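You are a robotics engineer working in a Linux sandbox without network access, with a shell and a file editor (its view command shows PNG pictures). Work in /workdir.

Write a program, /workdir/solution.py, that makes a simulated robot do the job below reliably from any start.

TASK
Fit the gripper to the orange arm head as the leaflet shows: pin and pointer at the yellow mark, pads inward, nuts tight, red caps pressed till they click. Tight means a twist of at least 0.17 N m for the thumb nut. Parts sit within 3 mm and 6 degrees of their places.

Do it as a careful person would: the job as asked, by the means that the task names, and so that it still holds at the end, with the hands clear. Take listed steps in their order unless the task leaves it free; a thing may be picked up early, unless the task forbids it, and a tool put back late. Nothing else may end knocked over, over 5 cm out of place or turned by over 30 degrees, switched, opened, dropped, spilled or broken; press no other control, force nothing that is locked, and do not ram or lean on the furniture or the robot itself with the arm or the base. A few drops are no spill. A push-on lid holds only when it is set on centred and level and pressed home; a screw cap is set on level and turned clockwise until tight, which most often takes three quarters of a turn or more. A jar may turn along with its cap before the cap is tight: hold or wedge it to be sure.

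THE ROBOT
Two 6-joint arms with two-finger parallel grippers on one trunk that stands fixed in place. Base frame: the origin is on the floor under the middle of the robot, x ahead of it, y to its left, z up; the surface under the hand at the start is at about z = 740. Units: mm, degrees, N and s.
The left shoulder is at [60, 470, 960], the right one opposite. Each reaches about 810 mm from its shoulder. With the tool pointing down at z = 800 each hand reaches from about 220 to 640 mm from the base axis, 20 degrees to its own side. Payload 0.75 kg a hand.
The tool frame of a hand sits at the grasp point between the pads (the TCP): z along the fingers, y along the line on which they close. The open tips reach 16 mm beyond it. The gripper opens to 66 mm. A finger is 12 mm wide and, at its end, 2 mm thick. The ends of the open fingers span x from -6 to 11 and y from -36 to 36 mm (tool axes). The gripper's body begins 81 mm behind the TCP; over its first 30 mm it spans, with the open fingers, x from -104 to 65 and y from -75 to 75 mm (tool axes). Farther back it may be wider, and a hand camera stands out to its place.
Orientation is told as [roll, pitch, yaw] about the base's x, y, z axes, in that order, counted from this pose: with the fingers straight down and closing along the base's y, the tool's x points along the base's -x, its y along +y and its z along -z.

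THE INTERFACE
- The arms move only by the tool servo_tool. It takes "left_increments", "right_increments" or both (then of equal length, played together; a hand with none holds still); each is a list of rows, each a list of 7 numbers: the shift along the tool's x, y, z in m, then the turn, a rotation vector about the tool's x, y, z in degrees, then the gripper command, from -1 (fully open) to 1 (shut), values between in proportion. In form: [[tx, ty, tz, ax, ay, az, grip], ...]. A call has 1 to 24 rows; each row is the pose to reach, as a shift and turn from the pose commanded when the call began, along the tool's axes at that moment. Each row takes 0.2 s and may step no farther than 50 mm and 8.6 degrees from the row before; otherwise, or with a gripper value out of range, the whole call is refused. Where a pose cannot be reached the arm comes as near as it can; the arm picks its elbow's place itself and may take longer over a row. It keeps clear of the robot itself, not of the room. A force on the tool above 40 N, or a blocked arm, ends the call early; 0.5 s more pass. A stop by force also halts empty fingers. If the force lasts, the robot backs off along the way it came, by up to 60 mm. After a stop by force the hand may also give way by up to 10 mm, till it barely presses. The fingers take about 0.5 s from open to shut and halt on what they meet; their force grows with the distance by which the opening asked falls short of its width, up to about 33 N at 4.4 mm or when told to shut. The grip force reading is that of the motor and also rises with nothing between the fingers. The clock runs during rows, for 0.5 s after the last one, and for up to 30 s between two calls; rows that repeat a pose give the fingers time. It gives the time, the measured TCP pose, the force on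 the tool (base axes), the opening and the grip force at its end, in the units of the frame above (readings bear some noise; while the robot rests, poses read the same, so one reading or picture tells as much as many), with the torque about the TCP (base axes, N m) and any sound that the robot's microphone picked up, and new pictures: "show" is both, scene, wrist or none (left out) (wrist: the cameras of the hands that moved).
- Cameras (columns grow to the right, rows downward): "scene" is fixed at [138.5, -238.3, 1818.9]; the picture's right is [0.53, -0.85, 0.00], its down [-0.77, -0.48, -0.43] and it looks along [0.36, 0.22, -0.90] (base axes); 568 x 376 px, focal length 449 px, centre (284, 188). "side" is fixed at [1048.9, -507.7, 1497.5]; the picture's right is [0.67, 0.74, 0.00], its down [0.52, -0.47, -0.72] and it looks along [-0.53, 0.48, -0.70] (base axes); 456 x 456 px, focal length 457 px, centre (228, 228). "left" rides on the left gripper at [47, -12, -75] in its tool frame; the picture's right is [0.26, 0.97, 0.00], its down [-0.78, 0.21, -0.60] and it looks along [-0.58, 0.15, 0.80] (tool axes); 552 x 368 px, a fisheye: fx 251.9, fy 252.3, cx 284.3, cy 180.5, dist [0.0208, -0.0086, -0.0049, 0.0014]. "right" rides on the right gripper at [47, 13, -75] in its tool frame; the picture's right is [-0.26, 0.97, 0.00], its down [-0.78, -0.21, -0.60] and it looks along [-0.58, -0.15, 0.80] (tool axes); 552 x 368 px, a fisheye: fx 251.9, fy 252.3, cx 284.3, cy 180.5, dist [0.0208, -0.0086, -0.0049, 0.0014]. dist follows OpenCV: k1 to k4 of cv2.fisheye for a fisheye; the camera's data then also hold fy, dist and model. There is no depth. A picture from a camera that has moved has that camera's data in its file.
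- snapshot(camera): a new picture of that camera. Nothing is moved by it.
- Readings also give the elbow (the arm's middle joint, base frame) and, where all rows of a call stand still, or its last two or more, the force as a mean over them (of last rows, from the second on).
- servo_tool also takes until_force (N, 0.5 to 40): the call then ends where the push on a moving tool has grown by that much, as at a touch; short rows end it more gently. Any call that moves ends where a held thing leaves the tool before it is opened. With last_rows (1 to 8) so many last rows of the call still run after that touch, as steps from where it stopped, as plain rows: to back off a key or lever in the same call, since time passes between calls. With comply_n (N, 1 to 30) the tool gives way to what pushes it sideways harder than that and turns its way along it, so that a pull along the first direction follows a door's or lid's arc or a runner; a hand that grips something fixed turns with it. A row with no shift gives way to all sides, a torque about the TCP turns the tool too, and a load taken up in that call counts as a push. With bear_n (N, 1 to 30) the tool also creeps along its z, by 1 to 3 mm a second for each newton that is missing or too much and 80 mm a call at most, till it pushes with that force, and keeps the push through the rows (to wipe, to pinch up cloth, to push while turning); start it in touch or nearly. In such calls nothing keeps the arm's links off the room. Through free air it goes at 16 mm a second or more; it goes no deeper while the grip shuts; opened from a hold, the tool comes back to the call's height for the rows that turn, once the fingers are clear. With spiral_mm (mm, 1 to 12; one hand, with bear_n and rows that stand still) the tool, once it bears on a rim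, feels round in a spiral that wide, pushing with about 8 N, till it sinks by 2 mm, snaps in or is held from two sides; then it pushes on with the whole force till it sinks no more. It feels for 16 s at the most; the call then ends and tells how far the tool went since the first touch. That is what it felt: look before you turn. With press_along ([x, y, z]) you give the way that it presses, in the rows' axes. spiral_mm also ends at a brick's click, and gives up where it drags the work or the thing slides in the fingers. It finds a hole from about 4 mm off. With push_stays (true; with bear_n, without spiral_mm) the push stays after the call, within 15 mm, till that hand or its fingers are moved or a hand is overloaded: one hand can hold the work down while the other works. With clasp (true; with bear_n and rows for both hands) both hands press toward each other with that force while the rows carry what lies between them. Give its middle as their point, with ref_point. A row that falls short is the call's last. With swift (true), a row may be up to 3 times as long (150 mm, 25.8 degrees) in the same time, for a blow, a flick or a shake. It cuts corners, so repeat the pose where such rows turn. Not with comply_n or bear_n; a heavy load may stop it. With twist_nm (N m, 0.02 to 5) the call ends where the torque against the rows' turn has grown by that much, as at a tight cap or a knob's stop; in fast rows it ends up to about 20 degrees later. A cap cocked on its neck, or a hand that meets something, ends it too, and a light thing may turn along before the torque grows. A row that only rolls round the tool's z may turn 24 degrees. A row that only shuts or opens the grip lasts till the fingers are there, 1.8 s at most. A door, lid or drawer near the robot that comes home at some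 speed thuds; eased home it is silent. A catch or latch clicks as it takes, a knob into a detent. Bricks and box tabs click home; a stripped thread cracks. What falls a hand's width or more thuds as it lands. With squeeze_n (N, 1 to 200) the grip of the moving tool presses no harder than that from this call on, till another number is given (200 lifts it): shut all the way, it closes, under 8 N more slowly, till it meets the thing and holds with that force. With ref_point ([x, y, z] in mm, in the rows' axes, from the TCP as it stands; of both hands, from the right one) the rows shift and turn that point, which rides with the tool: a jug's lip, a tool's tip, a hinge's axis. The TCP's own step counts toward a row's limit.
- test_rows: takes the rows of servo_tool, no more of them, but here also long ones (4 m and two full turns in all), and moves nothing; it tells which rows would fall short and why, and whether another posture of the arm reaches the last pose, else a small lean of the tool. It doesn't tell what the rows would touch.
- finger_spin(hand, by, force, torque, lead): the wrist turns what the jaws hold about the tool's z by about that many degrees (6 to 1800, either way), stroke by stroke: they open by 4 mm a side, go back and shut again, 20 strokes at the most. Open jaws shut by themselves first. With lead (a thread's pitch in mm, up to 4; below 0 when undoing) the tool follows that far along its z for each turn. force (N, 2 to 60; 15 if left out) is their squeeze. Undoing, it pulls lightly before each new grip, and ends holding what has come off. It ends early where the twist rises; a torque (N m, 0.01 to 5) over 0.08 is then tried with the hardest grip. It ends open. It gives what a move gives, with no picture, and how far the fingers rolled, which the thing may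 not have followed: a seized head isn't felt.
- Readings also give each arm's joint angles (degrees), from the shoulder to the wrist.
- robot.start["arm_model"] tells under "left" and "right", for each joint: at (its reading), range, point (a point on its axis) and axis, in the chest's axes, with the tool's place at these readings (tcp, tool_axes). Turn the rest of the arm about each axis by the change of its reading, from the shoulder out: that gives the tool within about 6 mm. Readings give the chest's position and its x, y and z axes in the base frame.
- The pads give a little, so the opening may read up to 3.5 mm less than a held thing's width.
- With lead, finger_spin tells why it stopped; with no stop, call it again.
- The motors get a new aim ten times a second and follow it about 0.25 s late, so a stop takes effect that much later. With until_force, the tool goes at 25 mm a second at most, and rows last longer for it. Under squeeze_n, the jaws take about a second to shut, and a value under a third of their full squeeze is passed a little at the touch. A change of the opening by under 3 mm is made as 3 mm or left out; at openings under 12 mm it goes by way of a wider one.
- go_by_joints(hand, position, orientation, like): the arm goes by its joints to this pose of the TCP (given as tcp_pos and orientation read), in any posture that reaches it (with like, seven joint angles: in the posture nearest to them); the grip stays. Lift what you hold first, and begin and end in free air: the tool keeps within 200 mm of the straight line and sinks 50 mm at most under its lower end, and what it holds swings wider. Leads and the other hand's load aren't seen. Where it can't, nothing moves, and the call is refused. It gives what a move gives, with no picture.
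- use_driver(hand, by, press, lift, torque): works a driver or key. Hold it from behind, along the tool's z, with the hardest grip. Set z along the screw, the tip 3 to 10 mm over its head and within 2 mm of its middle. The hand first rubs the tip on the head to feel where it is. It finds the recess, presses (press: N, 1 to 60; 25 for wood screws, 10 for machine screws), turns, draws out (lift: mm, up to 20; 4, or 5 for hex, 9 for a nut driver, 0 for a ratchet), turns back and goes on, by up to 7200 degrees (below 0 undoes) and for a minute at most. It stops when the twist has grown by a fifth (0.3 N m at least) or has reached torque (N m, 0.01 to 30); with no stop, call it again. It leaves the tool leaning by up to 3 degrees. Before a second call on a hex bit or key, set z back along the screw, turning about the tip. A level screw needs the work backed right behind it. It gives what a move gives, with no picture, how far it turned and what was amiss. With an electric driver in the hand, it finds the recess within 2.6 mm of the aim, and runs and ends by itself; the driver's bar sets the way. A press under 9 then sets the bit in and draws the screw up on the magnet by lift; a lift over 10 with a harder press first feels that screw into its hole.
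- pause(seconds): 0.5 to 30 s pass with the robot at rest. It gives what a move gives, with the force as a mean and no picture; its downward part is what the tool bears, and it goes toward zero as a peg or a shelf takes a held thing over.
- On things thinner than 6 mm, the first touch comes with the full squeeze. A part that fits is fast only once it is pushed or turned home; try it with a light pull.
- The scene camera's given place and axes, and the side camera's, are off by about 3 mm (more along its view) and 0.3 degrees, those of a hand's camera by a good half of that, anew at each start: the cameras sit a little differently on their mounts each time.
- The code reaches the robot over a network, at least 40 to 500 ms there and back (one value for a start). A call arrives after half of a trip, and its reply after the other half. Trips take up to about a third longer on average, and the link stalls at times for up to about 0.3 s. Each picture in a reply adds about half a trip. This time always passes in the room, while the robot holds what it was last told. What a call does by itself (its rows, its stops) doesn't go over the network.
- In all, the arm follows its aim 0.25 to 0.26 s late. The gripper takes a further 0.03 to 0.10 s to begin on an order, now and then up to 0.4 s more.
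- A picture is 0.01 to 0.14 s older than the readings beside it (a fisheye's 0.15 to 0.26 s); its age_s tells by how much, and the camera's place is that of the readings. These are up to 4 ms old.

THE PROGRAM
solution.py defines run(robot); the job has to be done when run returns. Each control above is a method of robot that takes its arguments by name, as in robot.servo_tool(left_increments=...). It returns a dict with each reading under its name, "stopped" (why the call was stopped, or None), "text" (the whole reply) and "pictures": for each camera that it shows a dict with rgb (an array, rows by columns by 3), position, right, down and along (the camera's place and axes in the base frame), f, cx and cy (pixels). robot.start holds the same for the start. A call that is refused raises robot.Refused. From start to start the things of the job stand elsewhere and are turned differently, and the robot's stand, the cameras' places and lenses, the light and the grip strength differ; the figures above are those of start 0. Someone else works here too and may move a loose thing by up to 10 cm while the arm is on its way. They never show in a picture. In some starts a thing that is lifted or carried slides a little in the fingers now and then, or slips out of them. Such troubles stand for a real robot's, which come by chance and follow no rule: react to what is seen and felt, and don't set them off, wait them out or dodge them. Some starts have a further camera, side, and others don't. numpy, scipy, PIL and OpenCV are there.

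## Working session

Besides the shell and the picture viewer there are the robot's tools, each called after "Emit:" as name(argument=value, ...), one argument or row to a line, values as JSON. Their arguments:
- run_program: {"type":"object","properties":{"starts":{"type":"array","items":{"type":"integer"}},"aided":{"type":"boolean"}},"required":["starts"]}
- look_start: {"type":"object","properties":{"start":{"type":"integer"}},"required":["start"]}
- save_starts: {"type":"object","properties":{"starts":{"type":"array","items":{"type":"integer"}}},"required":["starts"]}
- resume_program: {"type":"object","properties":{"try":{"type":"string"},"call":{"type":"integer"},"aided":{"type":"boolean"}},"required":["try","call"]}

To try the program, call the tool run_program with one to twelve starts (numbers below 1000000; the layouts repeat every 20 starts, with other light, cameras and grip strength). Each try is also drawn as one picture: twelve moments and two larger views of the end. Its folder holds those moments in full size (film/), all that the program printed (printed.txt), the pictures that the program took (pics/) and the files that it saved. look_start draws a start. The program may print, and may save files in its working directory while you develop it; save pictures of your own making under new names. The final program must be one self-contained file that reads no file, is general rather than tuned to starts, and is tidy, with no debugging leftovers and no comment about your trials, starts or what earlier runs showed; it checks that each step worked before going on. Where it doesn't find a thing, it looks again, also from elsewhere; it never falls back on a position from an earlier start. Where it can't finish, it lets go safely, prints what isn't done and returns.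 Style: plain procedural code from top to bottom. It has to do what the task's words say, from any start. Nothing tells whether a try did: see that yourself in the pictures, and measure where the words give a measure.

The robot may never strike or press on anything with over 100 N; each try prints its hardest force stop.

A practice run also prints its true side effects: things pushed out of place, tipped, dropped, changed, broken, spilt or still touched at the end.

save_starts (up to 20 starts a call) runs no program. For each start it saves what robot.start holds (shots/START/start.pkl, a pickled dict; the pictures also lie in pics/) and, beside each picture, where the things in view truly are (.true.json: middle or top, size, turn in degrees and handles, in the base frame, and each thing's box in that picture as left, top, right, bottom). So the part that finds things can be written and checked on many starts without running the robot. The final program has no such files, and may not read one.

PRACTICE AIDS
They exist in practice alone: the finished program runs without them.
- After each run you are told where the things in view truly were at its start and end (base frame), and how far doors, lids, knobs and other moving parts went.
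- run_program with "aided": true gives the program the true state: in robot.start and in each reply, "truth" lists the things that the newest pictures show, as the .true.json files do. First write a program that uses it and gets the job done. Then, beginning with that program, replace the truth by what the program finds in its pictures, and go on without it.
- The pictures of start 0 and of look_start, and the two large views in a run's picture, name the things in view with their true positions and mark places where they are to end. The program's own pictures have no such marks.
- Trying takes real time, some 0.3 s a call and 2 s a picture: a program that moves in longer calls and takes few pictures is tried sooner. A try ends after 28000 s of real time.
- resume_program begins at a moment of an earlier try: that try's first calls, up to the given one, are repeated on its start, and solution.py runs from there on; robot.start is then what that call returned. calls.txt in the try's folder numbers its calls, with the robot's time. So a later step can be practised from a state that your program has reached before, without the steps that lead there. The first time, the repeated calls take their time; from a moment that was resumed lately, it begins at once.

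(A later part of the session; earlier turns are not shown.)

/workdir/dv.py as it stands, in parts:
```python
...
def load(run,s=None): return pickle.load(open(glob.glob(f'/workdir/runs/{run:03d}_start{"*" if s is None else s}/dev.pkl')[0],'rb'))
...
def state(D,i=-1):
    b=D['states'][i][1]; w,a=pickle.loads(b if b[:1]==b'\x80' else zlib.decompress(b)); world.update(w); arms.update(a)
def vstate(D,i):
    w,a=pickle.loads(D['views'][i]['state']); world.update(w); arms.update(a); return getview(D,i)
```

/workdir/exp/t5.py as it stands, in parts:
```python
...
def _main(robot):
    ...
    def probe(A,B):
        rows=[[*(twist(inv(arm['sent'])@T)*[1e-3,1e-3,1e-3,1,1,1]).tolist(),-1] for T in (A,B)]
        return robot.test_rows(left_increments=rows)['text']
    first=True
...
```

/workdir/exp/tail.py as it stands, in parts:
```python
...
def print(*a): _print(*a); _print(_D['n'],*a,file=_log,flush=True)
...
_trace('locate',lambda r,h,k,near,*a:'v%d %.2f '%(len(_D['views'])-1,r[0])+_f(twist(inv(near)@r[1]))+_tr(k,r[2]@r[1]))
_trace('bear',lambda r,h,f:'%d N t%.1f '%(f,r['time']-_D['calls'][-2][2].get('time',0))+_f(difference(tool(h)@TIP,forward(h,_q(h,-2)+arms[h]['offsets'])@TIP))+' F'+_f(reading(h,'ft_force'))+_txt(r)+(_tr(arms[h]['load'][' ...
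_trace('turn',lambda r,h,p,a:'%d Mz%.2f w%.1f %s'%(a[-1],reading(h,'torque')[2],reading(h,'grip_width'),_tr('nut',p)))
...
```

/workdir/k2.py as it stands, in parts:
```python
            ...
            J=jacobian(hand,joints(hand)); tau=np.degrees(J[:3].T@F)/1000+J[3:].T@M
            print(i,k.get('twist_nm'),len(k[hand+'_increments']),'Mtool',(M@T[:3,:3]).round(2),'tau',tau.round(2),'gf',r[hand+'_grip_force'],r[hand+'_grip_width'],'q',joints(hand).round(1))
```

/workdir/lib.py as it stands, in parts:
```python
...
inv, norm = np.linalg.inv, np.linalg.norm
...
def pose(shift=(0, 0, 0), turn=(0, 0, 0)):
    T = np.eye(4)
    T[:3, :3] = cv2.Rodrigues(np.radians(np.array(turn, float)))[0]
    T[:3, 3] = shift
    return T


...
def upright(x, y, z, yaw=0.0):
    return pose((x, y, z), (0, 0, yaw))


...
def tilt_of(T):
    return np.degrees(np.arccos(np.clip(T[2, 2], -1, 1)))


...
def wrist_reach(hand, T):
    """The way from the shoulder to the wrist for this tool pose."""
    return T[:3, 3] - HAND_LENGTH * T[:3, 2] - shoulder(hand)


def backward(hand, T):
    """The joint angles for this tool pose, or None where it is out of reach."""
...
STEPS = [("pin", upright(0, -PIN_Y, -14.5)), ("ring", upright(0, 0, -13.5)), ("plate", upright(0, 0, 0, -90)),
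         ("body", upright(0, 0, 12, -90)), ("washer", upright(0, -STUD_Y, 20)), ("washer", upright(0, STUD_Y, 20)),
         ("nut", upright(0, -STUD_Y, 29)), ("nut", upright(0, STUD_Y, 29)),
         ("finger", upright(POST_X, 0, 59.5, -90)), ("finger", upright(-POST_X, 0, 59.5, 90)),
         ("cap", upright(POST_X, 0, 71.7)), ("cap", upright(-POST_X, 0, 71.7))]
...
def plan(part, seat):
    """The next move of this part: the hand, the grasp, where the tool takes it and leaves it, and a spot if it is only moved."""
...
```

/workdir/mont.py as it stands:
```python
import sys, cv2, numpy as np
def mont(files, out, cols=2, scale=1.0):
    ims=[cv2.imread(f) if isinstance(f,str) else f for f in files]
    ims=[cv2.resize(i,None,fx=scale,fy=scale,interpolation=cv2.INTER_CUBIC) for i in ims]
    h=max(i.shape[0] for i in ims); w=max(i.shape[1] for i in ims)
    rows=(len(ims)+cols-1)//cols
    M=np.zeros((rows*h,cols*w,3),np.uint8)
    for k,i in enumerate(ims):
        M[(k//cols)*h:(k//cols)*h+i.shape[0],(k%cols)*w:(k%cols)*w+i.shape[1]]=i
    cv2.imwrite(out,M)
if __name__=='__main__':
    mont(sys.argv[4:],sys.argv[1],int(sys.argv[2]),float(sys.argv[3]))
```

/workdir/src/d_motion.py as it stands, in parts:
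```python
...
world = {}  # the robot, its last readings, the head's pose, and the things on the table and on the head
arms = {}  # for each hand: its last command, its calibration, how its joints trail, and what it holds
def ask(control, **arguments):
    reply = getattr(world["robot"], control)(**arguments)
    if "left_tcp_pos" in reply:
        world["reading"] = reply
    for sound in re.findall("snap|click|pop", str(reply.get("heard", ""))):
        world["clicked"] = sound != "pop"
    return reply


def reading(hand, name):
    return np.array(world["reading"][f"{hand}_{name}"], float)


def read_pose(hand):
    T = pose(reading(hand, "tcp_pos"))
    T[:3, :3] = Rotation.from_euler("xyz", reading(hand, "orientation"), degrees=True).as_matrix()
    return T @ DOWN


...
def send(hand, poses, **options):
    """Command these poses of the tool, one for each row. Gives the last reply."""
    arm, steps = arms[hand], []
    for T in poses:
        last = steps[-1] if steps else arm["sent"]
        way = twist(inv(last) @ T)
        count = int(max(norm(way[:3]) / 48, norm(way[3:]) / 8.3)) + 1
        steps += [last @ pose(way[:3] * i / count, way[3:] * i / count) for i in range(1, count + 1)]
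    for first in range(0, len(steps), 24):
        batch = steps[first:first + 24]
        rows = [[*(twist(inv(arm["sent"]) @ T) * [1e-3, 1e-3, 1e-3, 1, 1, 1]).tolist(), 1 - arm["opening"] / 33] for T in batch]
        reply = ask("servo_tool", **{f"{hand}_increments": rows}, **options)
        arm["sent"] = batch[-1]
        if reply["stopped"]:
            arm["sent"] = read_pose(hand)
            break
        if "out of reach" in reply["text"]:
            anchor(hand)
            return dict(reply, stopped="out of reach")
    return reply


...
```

View /workdir/view/a.png

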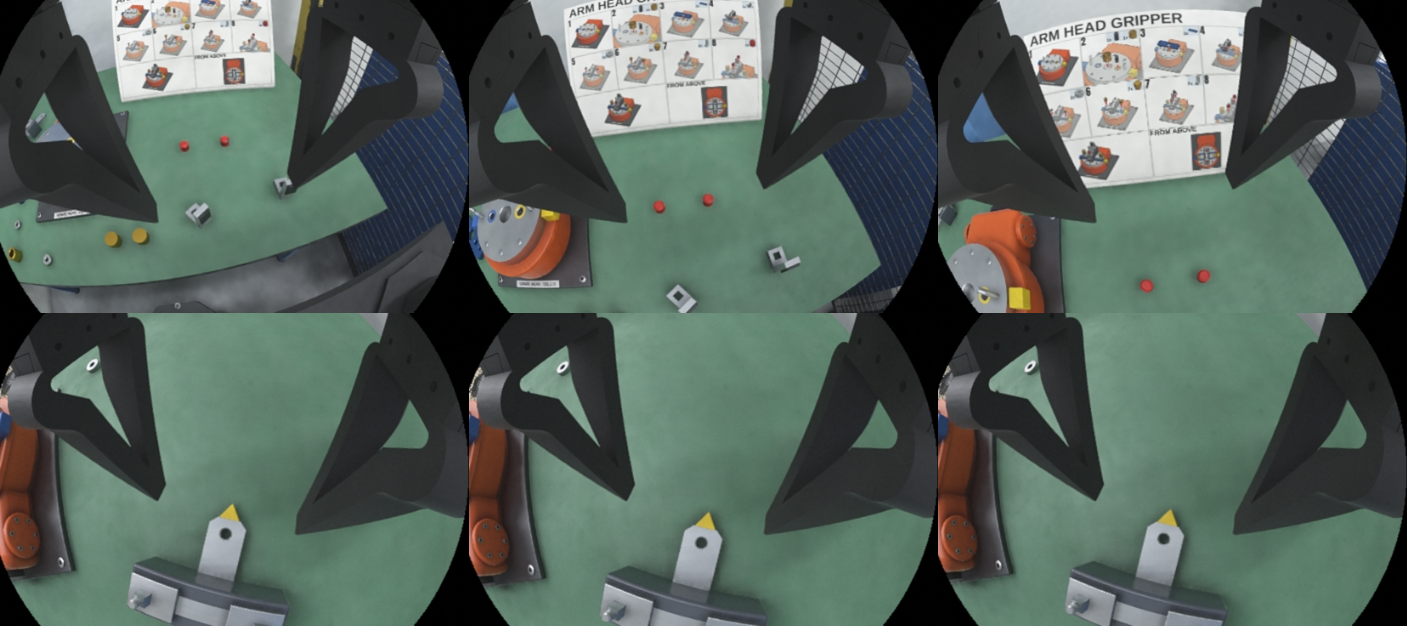

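```bash
cd /workdir && cat > r1.py <<'E'
from dv import *
D=load(20,53); state(D); v=vstate(D,42); arms['left']['load']=None
world['reading']=[c[2] for c in D['calls'] if 'left_tcp_pos' in c[2]][-1]
p=dict(kind='plate',pose=upright(430,280,740,120),sure=.7); world['loose'].append(p); world['detours']=1
m=plan(p,STEPS[2][1]); print(m['hand'],m['grasp']['lean'],m['cost'],backward(m['hand'],m['start']),backward(m['hand'],m['end']))
stand=m['start']; aim = stand @ pose((-12, 0, -min(95 / -stand[2, 2], 120))); print(backward(m['hand'],aim),norm(wrist_reach(m['hand'],aim)))
D=load(20,50)
for n in (142,144,145): t=D['calls'][n-1][2]['text']; print(t[t.index('right_elbow'):]); 
print(np.round(D['calls'][144][1]['left_increments'],4)[[0,-1]])
for s in (47,51):
  D=load(20,s); print(s)
  for n,c in enumerate(D['calls']):
    if c[0]!='servo_tool': continue
    h='left' if 'left_increments' in c[1] else 'right'; r=np.array(c[1][h+'_increments'])
    if r[-1,6]==1 and norm(r[-1,3:6])>12 and abs(c[2][h+'_grip_width']-23)<1 and norm(r[-1,:3])<.03:
        world['reading']=c[2]; T=read_pose(h); arm=-T[:3,:3]@np.array([5,0,15.5])/1000
        print('%d %s tilt%.0f %3.0f Mz %.2f axis %.2f'%(n+1,h[0],180-tilt_of(T),norm(r[-1,3:6]),reading(h,'torque')[2],(reading(h,'torque')+np.cross(arm,reading(h,'ft_force')))[2]),'STOP' if c[2]['stopped'] else '',[t['yaw'] for t in [] ],end=' | ')
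E
python r1.py; grep "turn" runs/020_start51/log.txt | awk '{print $1,$3,$4,$9,$10}' | tr '\n' '|'
```

```text
left 50 6.3078997657888305 [ 36.21  64.74  54.41 -18.9  107.4  158.33] [ 35.35  61.49  40.61  49.5   55.71 -76.05]
None 636.8769561795567
right_elbow: [52.8, -514.1, 1263.0]
left joints allow a turn about the tool's z of: [290.0, -60.0]
the left tool went since the first touch: [0.3, 1.3, -1.3]
chest position: [-0.5, 0.3, 960.1]
chest axes: [[1.0, 0.0, 0.0004], [0.0, 1.0, 0.0], [-0.0004, 0.0, 1.0]]
right_elbow: [52.8, -514.1, 1263.0]
left joints allow a turn about the tool's z of: [290.0, -60.0]
chest position: [-0.1, 0.3, 960.1]
chest axes: [[1.0, 0.0, 0.0], [0.0, 1.0, 0.0], [0.0, 0.0, 1.0]]
right_elbow: [52.8, -514.1, 1263.0]
left joints allow a turn about the tool's z of: [280.0, -60.0]
chest position: [-0.1, 0.3, 960.1]
chest axes: [[1.0, 0.0, 0.0], [0.0, 1.0, 0.0], [0.0, 0.0, 1.0]]
[[-0.   -0.   -0.01  0.12 -0.18 -0.17 -0.73]
 [ 0.   -0.   -0.05  0.09 -0.22 -0.25 -0.73]]
47
299 r tilt9  40 Mz 0.10 axis 0.10  [] | 308 r tilt3 177 Mz 0.08 axis 0.13  [] | 312 r tilt3 177 Mz 0.08 axis 0.12  [] | 317 r tilt3 177 Mz 0.06 axis 0.11  [] | 322 r tilt3 176 Mz 0.03 axis 0.03  [] | 326 r tilt3 177 Mz 0.05 axis 0.08  [] | 331 r tilt3 177 Mz 0.06 axis 0.10  [] | 335 r tilt3 177 Mz 0.09 axis 0.14  [] | 341 r tilt3 176 Mz 0.05 axis 0.10  [] | 346 r tilt3 177 Mz 0.08 axis 0.14  [] | 351 r tilt3  17 Mz 0.06 axis 0.03  [] | 352 r tilt3 160 Mz 0.09 axis 0.13  [] | 356 r tilt3  16 Mz 0.08 axis 0.14  [] | 357 r tilt2 160 Mz 0.07 axis 0.13  [] | 361 r tilt3  16 Mz 0.10 axis 0.16  [] | 362 r tilt3 160 Mz 0.09 axis 0.15  [] | 366 r tilt3  17 Mz 0.12 axis 0.11  [] | 367 r tilt3 160 Mz 0.38 axis 0.41  [] | 371 r tilt3  17 Mz 0.28 axis 0.32  [] | 372 r tilt3 159 Mz 0.40 axis 0.45  []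 | 376 r tilt3  17 Mz 0.15 axis 0.22  [] | 377 r tilt2 160 Mz 0.42 axis 0.43  [] | 381 r tilt3  16 Mz 0.13 axis 0.17  [] | 382 r tilt3 159 Mz 0.42 axis 0.48  [] | 387 r tilt3  17 Mz 0.13 axis 0.20  [] | 388 r tilt2 160 Mz 0.41 axis 0.41  [] | 392 r tilt3  17 Mz 0.20 axis 0.17  [] | 393 r tilt3 159 Mz 0.36 axis 0.40  [] | 404 r tilt3  16 Mz 0.22 axis 0.27  [] | 405 r tilt2 159 Mz 0.35 axis 0.38  [] | 409 r tilt3  17 Mz -0.21 axis -0.18 STOP [] | 410 r tilt3  17 Mz 0.13 axis 0.21  [] | 415 r tilt3  16 Mz 0.21 axis 0.20  [] | 416 r tilt2 159 Mz 0.27 axis 0.31  [] | 421 r tilt3  17 Mz -0.16 axis -0.13 STOP [] | 422 r tilt3  17 Mz 0.22 axis 0.30  [] | 427 r tilt3  16 Mz 0.17 axis 0.15  [] | 428 r tilt3 159 Mz 0.28 axis 0.33  [] | 432 r tilt3  17 Mz -0.19 axis -0.18 STOP [] | 433 r tilt3  17 Mz 0.19 axis 0.22  [] | 438 r tilt3  16 Mz -0.03 axis 0.01 STOP [] | 439 r tilt3  17 Mz 0.17 axis 0.20  [] | 466 r tilt31  40 Mz 0.04 axis 0.07  [] | 478 l tilt23 119 Mz 0.10 axis 0.11  [] | 483 l tilt22 119 Mz 0.10 axis 0.11  [] | 487 l tilt22 119 Mz 0.06 axis 0.07  [] | 491 l tilt22 118 Mz 0.06 axis 0.07  [] | 495 l tilt23 119 Mz 0.06 axis 0.07  [] | 499 l tilt22 119 Mz 0.08 axis 0.09  [] | 503 l tilt22 118 Mz 0.12 axis 0.13  [] | 507 l tilt22 118 Mz 0.09 axis 0.10  [] | 511 l tilt23 118 Mz 0.07 axis 0.08  [] | 515 l tilt22 119 Mz 0.06 axis 0.07  [] | 519 l tilt22 118 Mz 0.05 axis 0.06  [] | 523 l tilt23 119 Mz 0.09 axis 0.10  [] | 527 l tilt22 119 Mz 0.11 axis 0.12  [] | 531 l tilt23 119 Mz 0.05 axis 0.06  [] | 535 l tilt23 119 Mz 0.07 axis 0.08  [] | 539 l tilt27  16 Mz 0.13 axis 0.15  [] | 540 l tilt23 102 Mz 0.08 axis 0.09  [] | 544 l tilt27  16 Mz 0.09 axis 0.11  [] | 545 l tilt23 103 Mz 0.09 axis 0.10  [] | 549 l tilt27  16 Mz 0.09 axis 0.12  [] | 550 l tilt23 103 Mz 0.35 axis 0.36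  [] | 554 l tilt27  16 Mz 0.21 axis 0.24  [] | 555 l tilt23 103 Mz 0.39 axis 0.40  [] | 559 l tilt27  16 Mz 0.15 axis 0.18  [] | 560 l tilt23 102 Mz 0.41 axis 0.42  [] | 564 l tilt27  16 Mz 0.25 axis 0.28  [] | 565 l tilt23 102 Mz 0.32 axis 0.33  [] | 569 l tilt27  16 Mz -0.21 axis -0.23 STOP [] | 570 l tilt26  16 Mz 0.28 axis 0.31  [] | 575 l tilt27  17 Mz 0.29 axis 0.32  [] | 576 l tilt23 102 Mz 0.19 axis 0.20  [] | 581 l tilt27  16 Mz 0.04 axis 0.05 STOP [] | 582 l tilt27  16 Mz 0.19 axis 0.22  [] | 587 l tilt27  16 Mz 0.28 axis 0.31  [] | 588 l tilt23 102 Mz 0.15 axis 0.16  [] | 592 l tilt27  16 Mz -0.12 axis -0.11 STOP [] | 593 l tilt27  16 Mz 0.26 axis 0.29  [] | 598 l tilt27  16 Mz -0.03 axis -0.02 STOP [] | 599 l tilt27  16 Mz 0.15 axis 0.18  [] | 51
296 l tilt30  40 Mz 0.06 axis 0.08  [] | 305 l tilt15 128 Mz 0.08 axis 0.07  [] | 309 l tilt15 128 Mz 0.07 axis 0.06  [] | 313 l tilt16 128 Mz 0.09 axis 0.08  [] | 317 l tilt15 128 Mz 0.08 axis 0.07  [] | 321 l tilt16 128 Mz 0.11 axis 0.10  [] | 325 l tilt16 128 Mz 0.12 axis 0.12  [] | 329 l tilt16 128 Mz 0.06 axis 0.05  [] | 333 l tilt16 128 Mz 0.08 axis 0.08  [] | 337 l tilt16 128 Mz 0.10 axis 0.10  [] | 341 l tilt16 129 Mz 0.09 axis 0.09  [] | 345 l tilt16 128 Mz 0.08 axis 0.07  [] | 349 l tilt16 128 Mz 0.08 axis 0.07  [] | 353 l tilt16 128 Mz 0.10 axis 0.09  [] | 357 l tilt16 128 Mz 0.09 axis 0.09  [] | 361 l tilt16 128 Mz 0.11 axis 0.10  [] | 365 l tilt16 128 Mz 0.11 axis 0.11  [] | 370 l tilt16  16 Mz 0.06 axis 0.06  [] | 371 l tilt16 112 Mz 0.28 axis 0.27  [] | 376 l tilt16  16 Mz -0.22 axis -0.22 STOP [] | 377 l tilt16  16 Mz 0.27 axis 0.27  [] | 382 l tilt16  15 Mz 0.21 axis 0.21  [] | 383 l tilt16 112 Mz 0.31 axis 0.30  [] | 387 l tilt15  16 Mz -0.24 axis -0.24 STOP [] | 388 l tilt15  16 Mz 0.39 axis 0.39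  [] | 393 l tilt15  15 Mz 0.18 axis 0.18  [] | 394 l tilt15 112 Mz 0.33 axis 0.32  [] | 398 l tilt15  16 Mz 0.21 axis 0.21  [] | 399 l tilt15 112 Mz 0.36 axis 0.35  [] | 403 l tilt15  16 Mz 0.22 axis 0.22  [] | 404 l tilt16 112 Mz 0.38 axis 0.37  [] | 408 l tilt16  16 Mz -0.22 axis -0.22 STOP [] | 409 l tilt16  16 Mz 0.24 axis 0.23  [] | 414 l tilt15  16 Mz 0.24 axis 0.24  [] | 415 l tilt15 112 Mz 0.40 axis 0.39  [] | 419 l tilt16  16 Mz 0.25 axis 0.25  [] | 420 l tilt16 112 Mz 0.43 axis 0.43  [] | 424 l tilt16  16 Mz -0.22 axis -0.22 STOP [] | 425 l tilt16  16 Mz 0.31 axis 0.30  [] | 430 l tilt16  15 Mz -0.20 axis -0.20 STOP [] | 431 l tilt16  16 Mz 0.25 axis 0.24  [] | 486 l tilt1  40 Mz 0.07 axis 0.05  [] | 495 l tilt1 177 Mz 0.11 axis 0.15  [] | 499 l tilt1 177 Mz 0.08 axis 0.10  [] | 503 l tilt1 177 Mz 0.10 axis 0.14  [] | 507 l tilt1 177 Mz 0.08 axis 0.11  [] | 511 l tilt1 176 Mz 0.11 axis 0.14  [] | 515 l tilt2 177 Mz 0.07 axis 0.10  [] | 519 l tilt2 177 Mz 0.05 axis 0.09  [] | 523 l tilt1 177 Mz 0.12 axis 0.17  [] | 527 l tilt1 177 Mz 0.06 axis 0.07  [] | 531 l tilt1  16 Mz 0.13 axis 0.15  [] | 532 l tilt2 160 Mz 0.08 axis 0.10  [] | 536 l tilt1  16 Mz 0.09 axis 0.10  [] | 537 l tilt1 160 Mz 0.12 axis 0.16  [] | 541 l tilt1  17 Mz 0.15 axis 0.16  [] | 542 l tilt1 159 Mz 0.10 axis 0.14  [] | 547 l tilt1  16 Mz 0.24 axis 0.26  [] | 548 l tilt1 159 Mz 0.30 axis 0.32  [] | 552 l tilt1  16 Mz -0.29 axis -0.28 STOP [] | 553 l tilt1  17 Mz 0.24 axis 0.27  [] | 558 l tilt1  15 Mz 0.49 axis 0.51  [] | 565 l tilt1  16 Mz -0.11 axis -0.11 STOP [] | 566 l tilt1  16 Mz 0.36 axis 0.39  [] | 571 l tilt2  16 Mz -0.03 axis -0.02 STOP [] | 572 l tilt1  17 Mz 0.29 axis 0.32  [] | 296 40 Mz0.06 888 y-117|305 128 Mz0.08 888 y116|309 128 Mz0.07 887 y-12|313 128 Mz0.09 887 y-141|317 128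 Mz0.08 887 y90|321 128 Mz0.11 886 y-37|325 128 Mz0.12 886 y-165|329 128 Mz0.06 885 y61|333 128 Mz0.08 885 y-65|337 128 Mz0.10 884 y167|341 128 Mz0.09 884 y38|345 128 Mz0.08 883 y-91|349 128 Mz0.08 883 y143|353 128 Mz0.10 883 y15|357 128 Mz0.09 882 y-116|361 128 Mz0.11 882 y118|365 128 Mz0.11 881 y-10|370 16 Mz0.06 881 y-28|371 112 Mz0.28 881 y-102|376 16 Mz-0.22 881 y-102|377 16 Mz0.27 881 y-102|382 16 Mz0.21 881 y-102|383 112 Mz0.31 881 y-103|387 16 Mz-0.24 881 y-103|388 16 Mz0.39 881 y-103|393 16 Mz0.18 881 y-104|394 112 Mz0.33 881 y-104|398 16 Mz0.21 881 y-105|399 112 Mz0.36 881 y-106|403 16 Mz0.22 881 y-106|404 112 Mz0.38 881 y-107|408 16 Mz-0.22 881 y-107|409 16 Mz0.24 881 y-107|414 16 Mz0.24 881 y-108|415 112 Mz0.40 881 y-108|419 16 Mz0.25 881 y-109|420 112 Mz0.43 881 y-109|424 16 Mz-0.22 881 y-109|425 16 Mz0.31 881 y-109|430 16 Mz-0.20 881 y-110|431 16 Mz0.25 881 y-110|486 40 Mz0.07 888 y109|495 176 Mz0.11 888 y-73|499 176 Mz0.08 887 y111|503 176 Mz0.10 886 y-65|507 176 Mz0.08 886 y120|511 176 Mz0.11 885 y-55|515 176 Mz0.07 885 y131|519 176 Mz0.05 884 y-46|523 176 Mz0.12 883 y138|527 176 Mz0.06 883 y-39|531 16 Mz0.13 883 y-54|532 160 Mz0.08 882 y146|536 16 Mz0.09 882 y131|537 160 Mz0.12 882 y-28|541 16 Mz0.15 882 y-43|542 160 Mz0.10 881 y157|547 16 Mz0.24 881 y143|548 160 Mz0.30 881 y124|552 16 Mz-0.29 881 y124|553 16 Mz0.24 881 y124|558 16 Mz0.49 881 y123|559 160 Mz-0.06 881 y122|565 16 Mz-0.11 881 y122|566 16 Mz0.36 881 y122|571 16 Mz-0.03 881 y121|572 16 Mz0.29 881 y121|
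```

```bash
cd /workdir && ls && cat b.sh && wc -l src/*.py && cat src/a_geometry.py src/b_shapes.py
```

```text
__pycache__
an1.py
b.sh
c1.py
c2.py
c3.py
c4.py
c5.py
dev.py
dv.py
e1.py
e1.txt
e2.py
e3.py
e4.py
e5.py
e6.py
e7.py
e8.py
exp
g1.py
g10.py
g2.py
g3.py
g4.py
g5.py
g6.py
g7.py
g8.py
g9.py
geo.py
head.pkl
headposes.pkl
heads.pkl
inhand.pkl
j1.py
j2.py
j3.py
j4.py
k1.py
k2.py
k3.py
l1.py
lib.py
m1.py
m1a.txt
m1b.txt
m2.py
m3.py
mk.py
mont.py
o1.py
p1.py
p2.py
pics
plot.py
r1.py
runs
shots
solution.py
src
start0
v1.py
v2.py
v3.py
v4.py
v5.py
v6.py
view
#!/bin/bash
cd /workdir; cat src/*.py > lib.py; if [ -n "$1" ]; then cat lib.py exp/tail.py exp/blob.py exp/$1.py > solution.py; else cp lib.py solution.py; fi; python -m py_compile solution.py
  121 src/a_geometry.py
  169 src/b_shapes.py
  285 src/c_vision.py
  344 src/d_motion.py
  162 src/e_plan.py
  373 src/f_job.py
 1454 total
"""Fit the gripper kit to the orange arm head, in the order of the leaflet.

Units are mm, degrees and N. A pose is a 4 x 4 matrix. The parts are found with the scene camera and measured with the
hand cameras, by fitting models of their shapes to the pictures. Each arm is first calibrated on the head's flange.
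"""
import itertools
import re

import cv2
import numpy as np
from scipy.optimize import least_squares
from scipy.spatial import ConvexHull
from scipy.spatial.transform import Rotation

inv, norm = np.linalg.inv, np.linalg.norm


class Trouble(Exception):
    """A step did not work."""


# ---------------------------------------------------------------- poses and the arms' geometry

def pose(shift=(0, 0, 0), turn=(0, 0, 0)):
    T = np.eye(4)
    T[:3, :3] = cv2.Rodrigues(np.radians(np.array(turn, float)))[0]
    T[:3, 3] = shift
    return T


def twist(T):
    """The shift and the turn of a pose, as six numbers."""
    return np.r_[T[:3, 3], Rotation.from_matrix(T[:3, :3]).as_rotvec(degrees=True)]


def upright(x, y, z, yaw=0.0):
    return pose((x, y, z), (0, 0, yaw))


def raised(T, height):
    return pose((0, 0, height)) @ T


def carried(T, points):
    return np.asarray(points, float) @ T[:3, :3].T + T[:3, 3]


def yaw_of(T):
    return np.degrees(np.arctan2(T[1, 0] - T[0, 1], T[0, 0] + T[1, 1]))


def tilt_of(T):
    return np.degrees(np.arccos(np.clip(T[2, 2], -1, 1)))


HANDS = ("left", "right")
SIDE = {"left": 1, "right": -1}
UPPER_ARM, FOREARM, HAND_LENGTH = np.hypot(59.5, 300), 300.05, 199.8
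ELBOW_BEND = np.degrees(np.arctan2(59.5, 300))
JOINT_LOW = np.array([-175, -104, 2, -175, 0, -175])
JOINT_HIGH = np.array([175, 75, 178, 175, 126, 175])
DOWN = pose(turn=(0, 180, 0))
TIP = pose((5, 0, 15.5))  # the point between the fingertips, in the tool frame
OFF_CENTRE = -0.8  # where the fingers meet, along the tool's y


def shoulder(hand):
    return np.array([60, 470 * SIDE[hand], 960.0])


def links(hand, q):
    """The frames of the six joints and of the tool at these joint angles."""
    s = -SIDE[hand]
    frames = [pose(shoulder(hand), (0, 0, s * q[0]))]
    for shift, turn in (((0, 0, 0), (0, q[1], 0)), ((59.5, 0, 300), (0, q[2], 0)), ((0, 0, FOREARM), (0, 0, s * q[3])),
                        ((0, 0, 0), (0, q[4], 0)), ((0, 0, 0), (0, 0, s * q[5])), ((0, 0, HAND_LENGTH), (0, 0, 0))):
        frames.append(frames[-1] @ pose(shift, turn))
    return frames


def forward(hand, q):
    return links(hand, q)[-1]


def jacobian(hand, q, point=None):
    """How a point of the tool shifts (mm) and the tool turns (degrees), in base axes, for a degree of each joint."""
    frames, s = links(hand, q), -SIDE[hand]
    point = frames[-1][:3, 3] if point is None else point
    axes = np.array([s * F[:3, 2] if i in (0, 3, 5) else F[:3, 1] for i, F in enumerate(frames[:6])])
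    return np.c_[np.radians(np.cross(axes, [point - F[:3, 3] for F in frames[:6]])), axes].T


def difference(goal, T):
    """The shift and the turn, in base axes, that take T to the goal."""
    return np.r_[goal[:3, 3] - T[:3, 3], twist(goal @ inv(T))[3:]]


def wrist_reach(hand, T):
    """The way from the shoulder to the wrist for this tool pose."""
    return T[:3, 3] - HAND_LENGTH * T[:3, 2] - shoulder(hand)


def backward(hand, T):
    """The joint angles for this tool pose, or None where it is out of reach."""
    s, d = -SIDE[hand], wrist_reach(hand, T)
    cosine = (d @ d - UPPER_ARM ** 2 - FOREARM ** 2) / (2 * UPPER_ARM * FOREARM)
    if cosine > 1:
        return None
    bend, heading = np.arccos(cosine), np.degrees(np.arctan2(d[1], d[0]))
    rise = np.arctan2(np.hypot(d[0], d[1]), d[2]) - np.arctan2(FOREARM * np.sin(bend), UPPER_ARM + FOREARM * cosine)
    M = (pose(turn=(0, 0, heading)) @ pose(turn=(0, np.degrees(rise + bend), 0))).T @ T
    wrist = np.degrees([s * np.arctan2(M[1, 2], M[0, 2]), np.arccos(np.clip(M[2, 2], -1, 1)),
                        s * np.arctan2(M[2, 1], -M[2, 0])])
    return np.r_[s * heading, np.degrees(rise) - ELBOW_BEND, np.degrees(bend) + ELBOW_BEND, wrist]


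def tool_at(point, yaw=0.0, lean=0.0):
    """The tool pose with the fingertips at this point, leant about the closing line so that they point towards yaw."""
    return pose(point, (0, 0, yaw)) @ pose(turn=(0, -lean, 0)) @ DOWN @ inv(TIP)


# ---------------------------------------------------------------- shapes
# A model is a list of convex solids. Each has a colour for its top and one for its sides (None: no sure colour), and
# tells which of its edges show in a picture: t(op), b(ottom), v(ertical).

COLOURS = ("table", "grey", "dark", "yellow", "red", "orange", "blue", "hole", "gold")


def slab(outline, z0, z1, top=None, side=None, edges="tbv"):
    corners = np.array(outline, float)
    along = np.roll(corners, -1, 0) - corners
    out = np.c_[along[:, 1], -along[:, 0]] / norm(along, axis=1)[:, None]
    planes = np.r_[np.c_[out, np.zeros(len(out)), -(out * corners).sum(1)], [[0, 0, -1, z0], [0, 0, 1, -z1]]]
    centre = corners.mean(0)
    return dict(corners=corners, planes=planes, centre=centre, radius=norm(corners - centre, axis=1).max(),
                z=(z0, z1), colours=(side, top), edges=edges)


def block(x0, x1, y0, y1, z0, z1, *looks):
    return slab([(x0, y0), (x1, y0), (x1, y1), (x0, y1)], z0, z1, *looks)


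def strip(length, width, corner, z0, z1, *looks):
    x, y = length / 2, width / 2
    half = [(x, corner - y), (x, y - corner), (x - corner, y), (corner - x, y)]
    return slab(half + [(-a, -b) for a, b in half], z0, z1, *looks)


def rod(x, y, radius, z0, z1, top=None, side=None, edges="tbv"):
    return dict(centre=np.array([x, y], float), radius=radius, z=(z0, z1), colours=(side, top), edges=edges)


def spot(x, y, radius, z, colour=None):
    return rod(x, y, radius, z - 0.01, z + 0.03 - radius / 1000, colour, None, "t")


def placed(model, T):
    """The model as it stands upright at this pose."""
    flat, solids = upright(*T[:3, 3], yaw_of(T)), []
    for s in model:
        rest = (s["z"][0] + T[2, 3], s["z"][1] + T[2, 3], s["colours"][1], s["colours"][0], s["edges"])
        if "corners" in s:
            solids.append(slab(s["corners"] @ flat[:2, :2].T + flat[:2, 3], *rest))
        else:
            solids.append(rod(*(flat[:2, :2] @ s["centre"] + flat[:2, 3]), s["radius"], *rest))
    return solids


TABLE_Z, FLANGE_Z = 740.0, 840.0
STUD_Y, PIN_Y, POST_X = 60.0, 35.0, 43.3
ROBOT_STAND = dict(block(-300, 160, -640, 640, 0, 835), margin=12)

# The head's origin is the middle of the flange's face; the yellow mark lies towards -y.
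HEAD = [block(-107, 170, -108, 108, -100, -92, "dark", None, ""), rod(0, 0, 90, -92, -22, "orange", "orange", ""),
        block(60, 140, -66, 66, -92, -24, "orange", "orange", ""), block(140, 168, -25, 25, -92, -35, None, None, ""),
        rod(0, 0, 76, -22, 0, "grey", None, "t"), spot(0, 0, 14.6, 0),
        block(-12.6, 12.6, -98.7, -75, -19, -3, "yellow", "yellow"), block(-12.6, 12.6, 75, 98.7, -19, -3, "blue", "blue"),
        spot(0, -PIN_Y, 11.4, 0, "yellow"), spot(0, -PIN_Y, 7.2, 0), spot(0, PIN_Y, 11.4, 0, "blue"), spot(0, PIN_Y, 7.2, 0),
        rod(0, -STUD_Y, 4, 0, 37, None, None, "tbv"), rod(0, STUD_Y, 4, 0, 37, None, None, "tbv")]

# A part's origin is the middle of its underside. The plate's pin hole and the body's pointer lie towards +x, the
# finger's pad towards -y.
CARRIAGE = [block(-15, 15, -24, 14.7, 42.2, 47.5, "grey"), block(-5, 5, -5, 5, 47.5, 58.5, "grey"),
            rod(0, 0, 3.6, 58.5, 68.4, None, None, "tv")]
MODELS = {
    "pin": [rod(0, 0, 6, 1.2, 23.8, "dark", "dark")],
    "ring": [rod(0, 0, 14, 1.2, 24, "yellow", "yellow"), spot(0, 0, 9, 24.4, "hole")],
    "plate": [strip(147.6, 50, 8, 0, 12, "blue", "blue"), spot(0, 0, 15.3, 12), spot(PIN_Y, 0, 7.4, 12, "hole"),
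              spot(STUD_Y, 0, 5.3, 12, "hole"), spot(-STUD_Y, 0, 5.3, 12, "hole")],
    "body": [block(-20, 20, -62, 62, 0.5, 42.2, "dark", "dark"), strip(148, 32, 6.4, 0, 8, "grey"),
             slab([(74, -9.4), (86.5, 0), (74, 9.4)], 0, 8, "yellow", "yellow"),
             block(-8, 8, -19.3, 19.3, 42, 42.6, "grey", None, "t"), block(-14, 14, -68, -62, 6, 18, None, None, ""),
             spot(STUD_Y, 0, 4.8, 8), spot(-STUD_Y, 0, 4.8, 8)]
    + placed(CARRIAGE, upright(0, POST_X, 0)) + placed(CARRIAGE, upright(0, -POST_X, 0, 180)),
    "washer": [rod(0, 0, 11, 0.5, 8.5, "grey"), spot(0, 0, 4.5, 8.9, "hole")],
    "nut": [rod(0, 0, 12.15, 10.2, 24.2, "gold", "yellow"), rod(0, 0, 9, 0, 10.2, None, None, "bv")],
    "finger": [block(-12, 12, -15.3, 12, 0, 12, "grey"), block(-12, 12, -24, -15.3, 0, 54.8, "grey"),
               block(-10, 10, -28, -24, 27, 53, "dark", "dark"), block(-5.5, 5.5, -5.5, 5.5, 12, 12.03, "hole", None, "t")],
    "cap": [rod(0, 0, 9, 0, 14.5, "red", "red", "bv"), rod(0, 0, 6, 14.5, 17, "red", "red", "t")],
}
ROUND = ("pin", "ring", "washer", "nut", "cap")

# One of the robot's fingers, as sections along the tool's z: z, x from, x to, and how far its inner and outer faces
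# stand outside the opening.
JAW = np.array([[15.5, 0.6, 9.9, 0, 1.5], [0, -5, 12.9, 1.6, 7.1], [-20, -12.5, 16.6, 3.8, 17], [-38, -19.6, 20.1, 5.8, 25],
                [-46, -24, 30, 6.7, 26], [-58, -27, 31, 8, 27], [-62, -27, 18, 8, 27], [-84, -20, 18, 8, 27]])


def jaw_corners(section, opening, side):
    z, x0, x1, inner, outer = section
    return np.array([[x, side * (opening / 2 + y), z] for x, y in ((x0, inner), (x1, inner), (x1, outer), (x0, outer))])


def jaw_solids(opening):
    """Both fingers in the tool frame, a little oversize, as what they hide in a hand camera's picture."""
    hulls = [ConvexHull(np.concatenate([jaw_corners(s, opening, side) for s in part]))
             for side in (1, -1) for part in (JAW[:4], JAW[3:7], JAW[6:])]
    return [dict(planes=hull.equations - [0, 0, 0, 0.9]) for hull in hulls]


def extent(model):
    """The middle of a model and the radius of a ball round it."""
    low = np.min([np.r_[s["corners"].min(0) if "corners" in s else s["centre"] - s["radius"], s["z"][0]] for s in model], 0)
    high = np.max([np.r_[s["corners"].max(0) if "corners" in s else s["centre"] + s["radius"], s["z"][1]] for s in model], 0)
    return (low + high) / 2, np.hypot((high - low)[:2].max(), high[2] - low[2]) / 2


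def cast(model, origin, rays):
    """For each ray: how far it goes before it meets the model, and the index of the colour there (-1: none sure)."""
    nearest, colour = np.full(len(rays), np.inf), np.full(len(rays), -1)
    rays = np.where(abs(rays) < 1e-9, 1e-9, rays)
    for s in model:
        if "planes" in s:
            slope = s["planes"][:, :3] @ rays.T
            t = -(s["planes"] @ np.r_[origin, 1])[:, None] / slope
            enter, leave = np.where(slope < 0, t, 0).max(0), np.where(slope > 0, t, np.inf).min(0)
        else:
            d, a = origin[:2] - s["centre"], rays[:, 0] ** 2 + rays[:, 1] ** 2
            mid = -(rays[:, :2] @ d) / a
            half = np.sqrt(np.maximum(mid ** 2 - (d @ d - s["radius"] ** 2) / a, 0))
            t = (np.array(s["z"])[:, None] - origin[2]) / rays[:, 2]
            enter, leave = np.maximum(np.maximum(mid - half, t.min(0)), 0), np.minimum(mid + half, t.max(0))
        hit = (enter < leave) & (enter < nearest)
        nearest[hit] = enter[hit]
        if "colours" in s:
            side, top = (COLOURS.index(c) if c else -1 for c in s["colours"])
            colour[hit] = np.where(origin[2] + enter[hit] * rays[hit, 2] > s["z"][1] - 1e-3, top, side)
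    return nearest, colour


def edge_points(model, eye, spacing):
    """Points along the model's edges as seen from the eye, and the edges' directions there."""
    points, directions, lines = [], [], []
    for s in model:
        z0, z1 = s["z"]
        levels = [z for flag, z in (("b", z0), ("t", z1)) if flag in s["edges"]]
        if "corners" in s:
            posts = s["corners"]
            lines += [((*a, z), (*b, z)) for z in levels for a, b in zip(posts, np.roll(posts, -1, 0))]
        else:
            count = max(12, int(2 * np.pi * s["radius"] / spacing))
            angles = np.arange(count) * 2 * np.pi / count
            out = np.c_[np.cos(angles), np.sin(angles)]
            for z in levels:
                points.append(np.c_[s["centre"] + s["radius"] * out, np.full(count, z)])
                directions.append(np.c_[-out[:, 1], out[:, 0], np.zeros(count)])
            d = eye[:2] - s["centre"]
            grazing = np.arctan2(d[1], d[0]) + np.arccos(min(1, s["radius"] / norm(d))) * np.array([1, -1])
            posts = s["centre"] + s["radius"] * np.c_[np.cos(grazing), np.sin(grazing)]
        if "v" in s["edges"]:
            lines += [((*a, z0), (*a, z1)) for a in posts]
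    for a, b in np.array(lines):
        count = max(2, int(norm(b - a) / spacing))
        points.append(a + np.outer((np.arange(count) + 0.7) / (count + 0.4), b - a))
        directions.append(np.tile((b - a) / norm(b - a), (count, 1)))
    return np.concatenate(points), np.concatenate(directions)


def distances(model, points):
    """How far each point stays outside the model's solids, taken as columns that reach down to the table."""
    least = np.full(len(points), np.inf)
    for s in model:
        if "planes" in s:
            beside = (s["planes"][:-2, :2] @ points[:, :2].T + s["planes"][:-2, 3:]).max(0)
        else:
            beside = norm(points[:, :2] - s["centre"], axis=1) - s["radius"]
        least = np.minimum(least, np.maximum(beside, points[:, 2] - s["z"][1]) - s.get("margin", 0))
    return least
```

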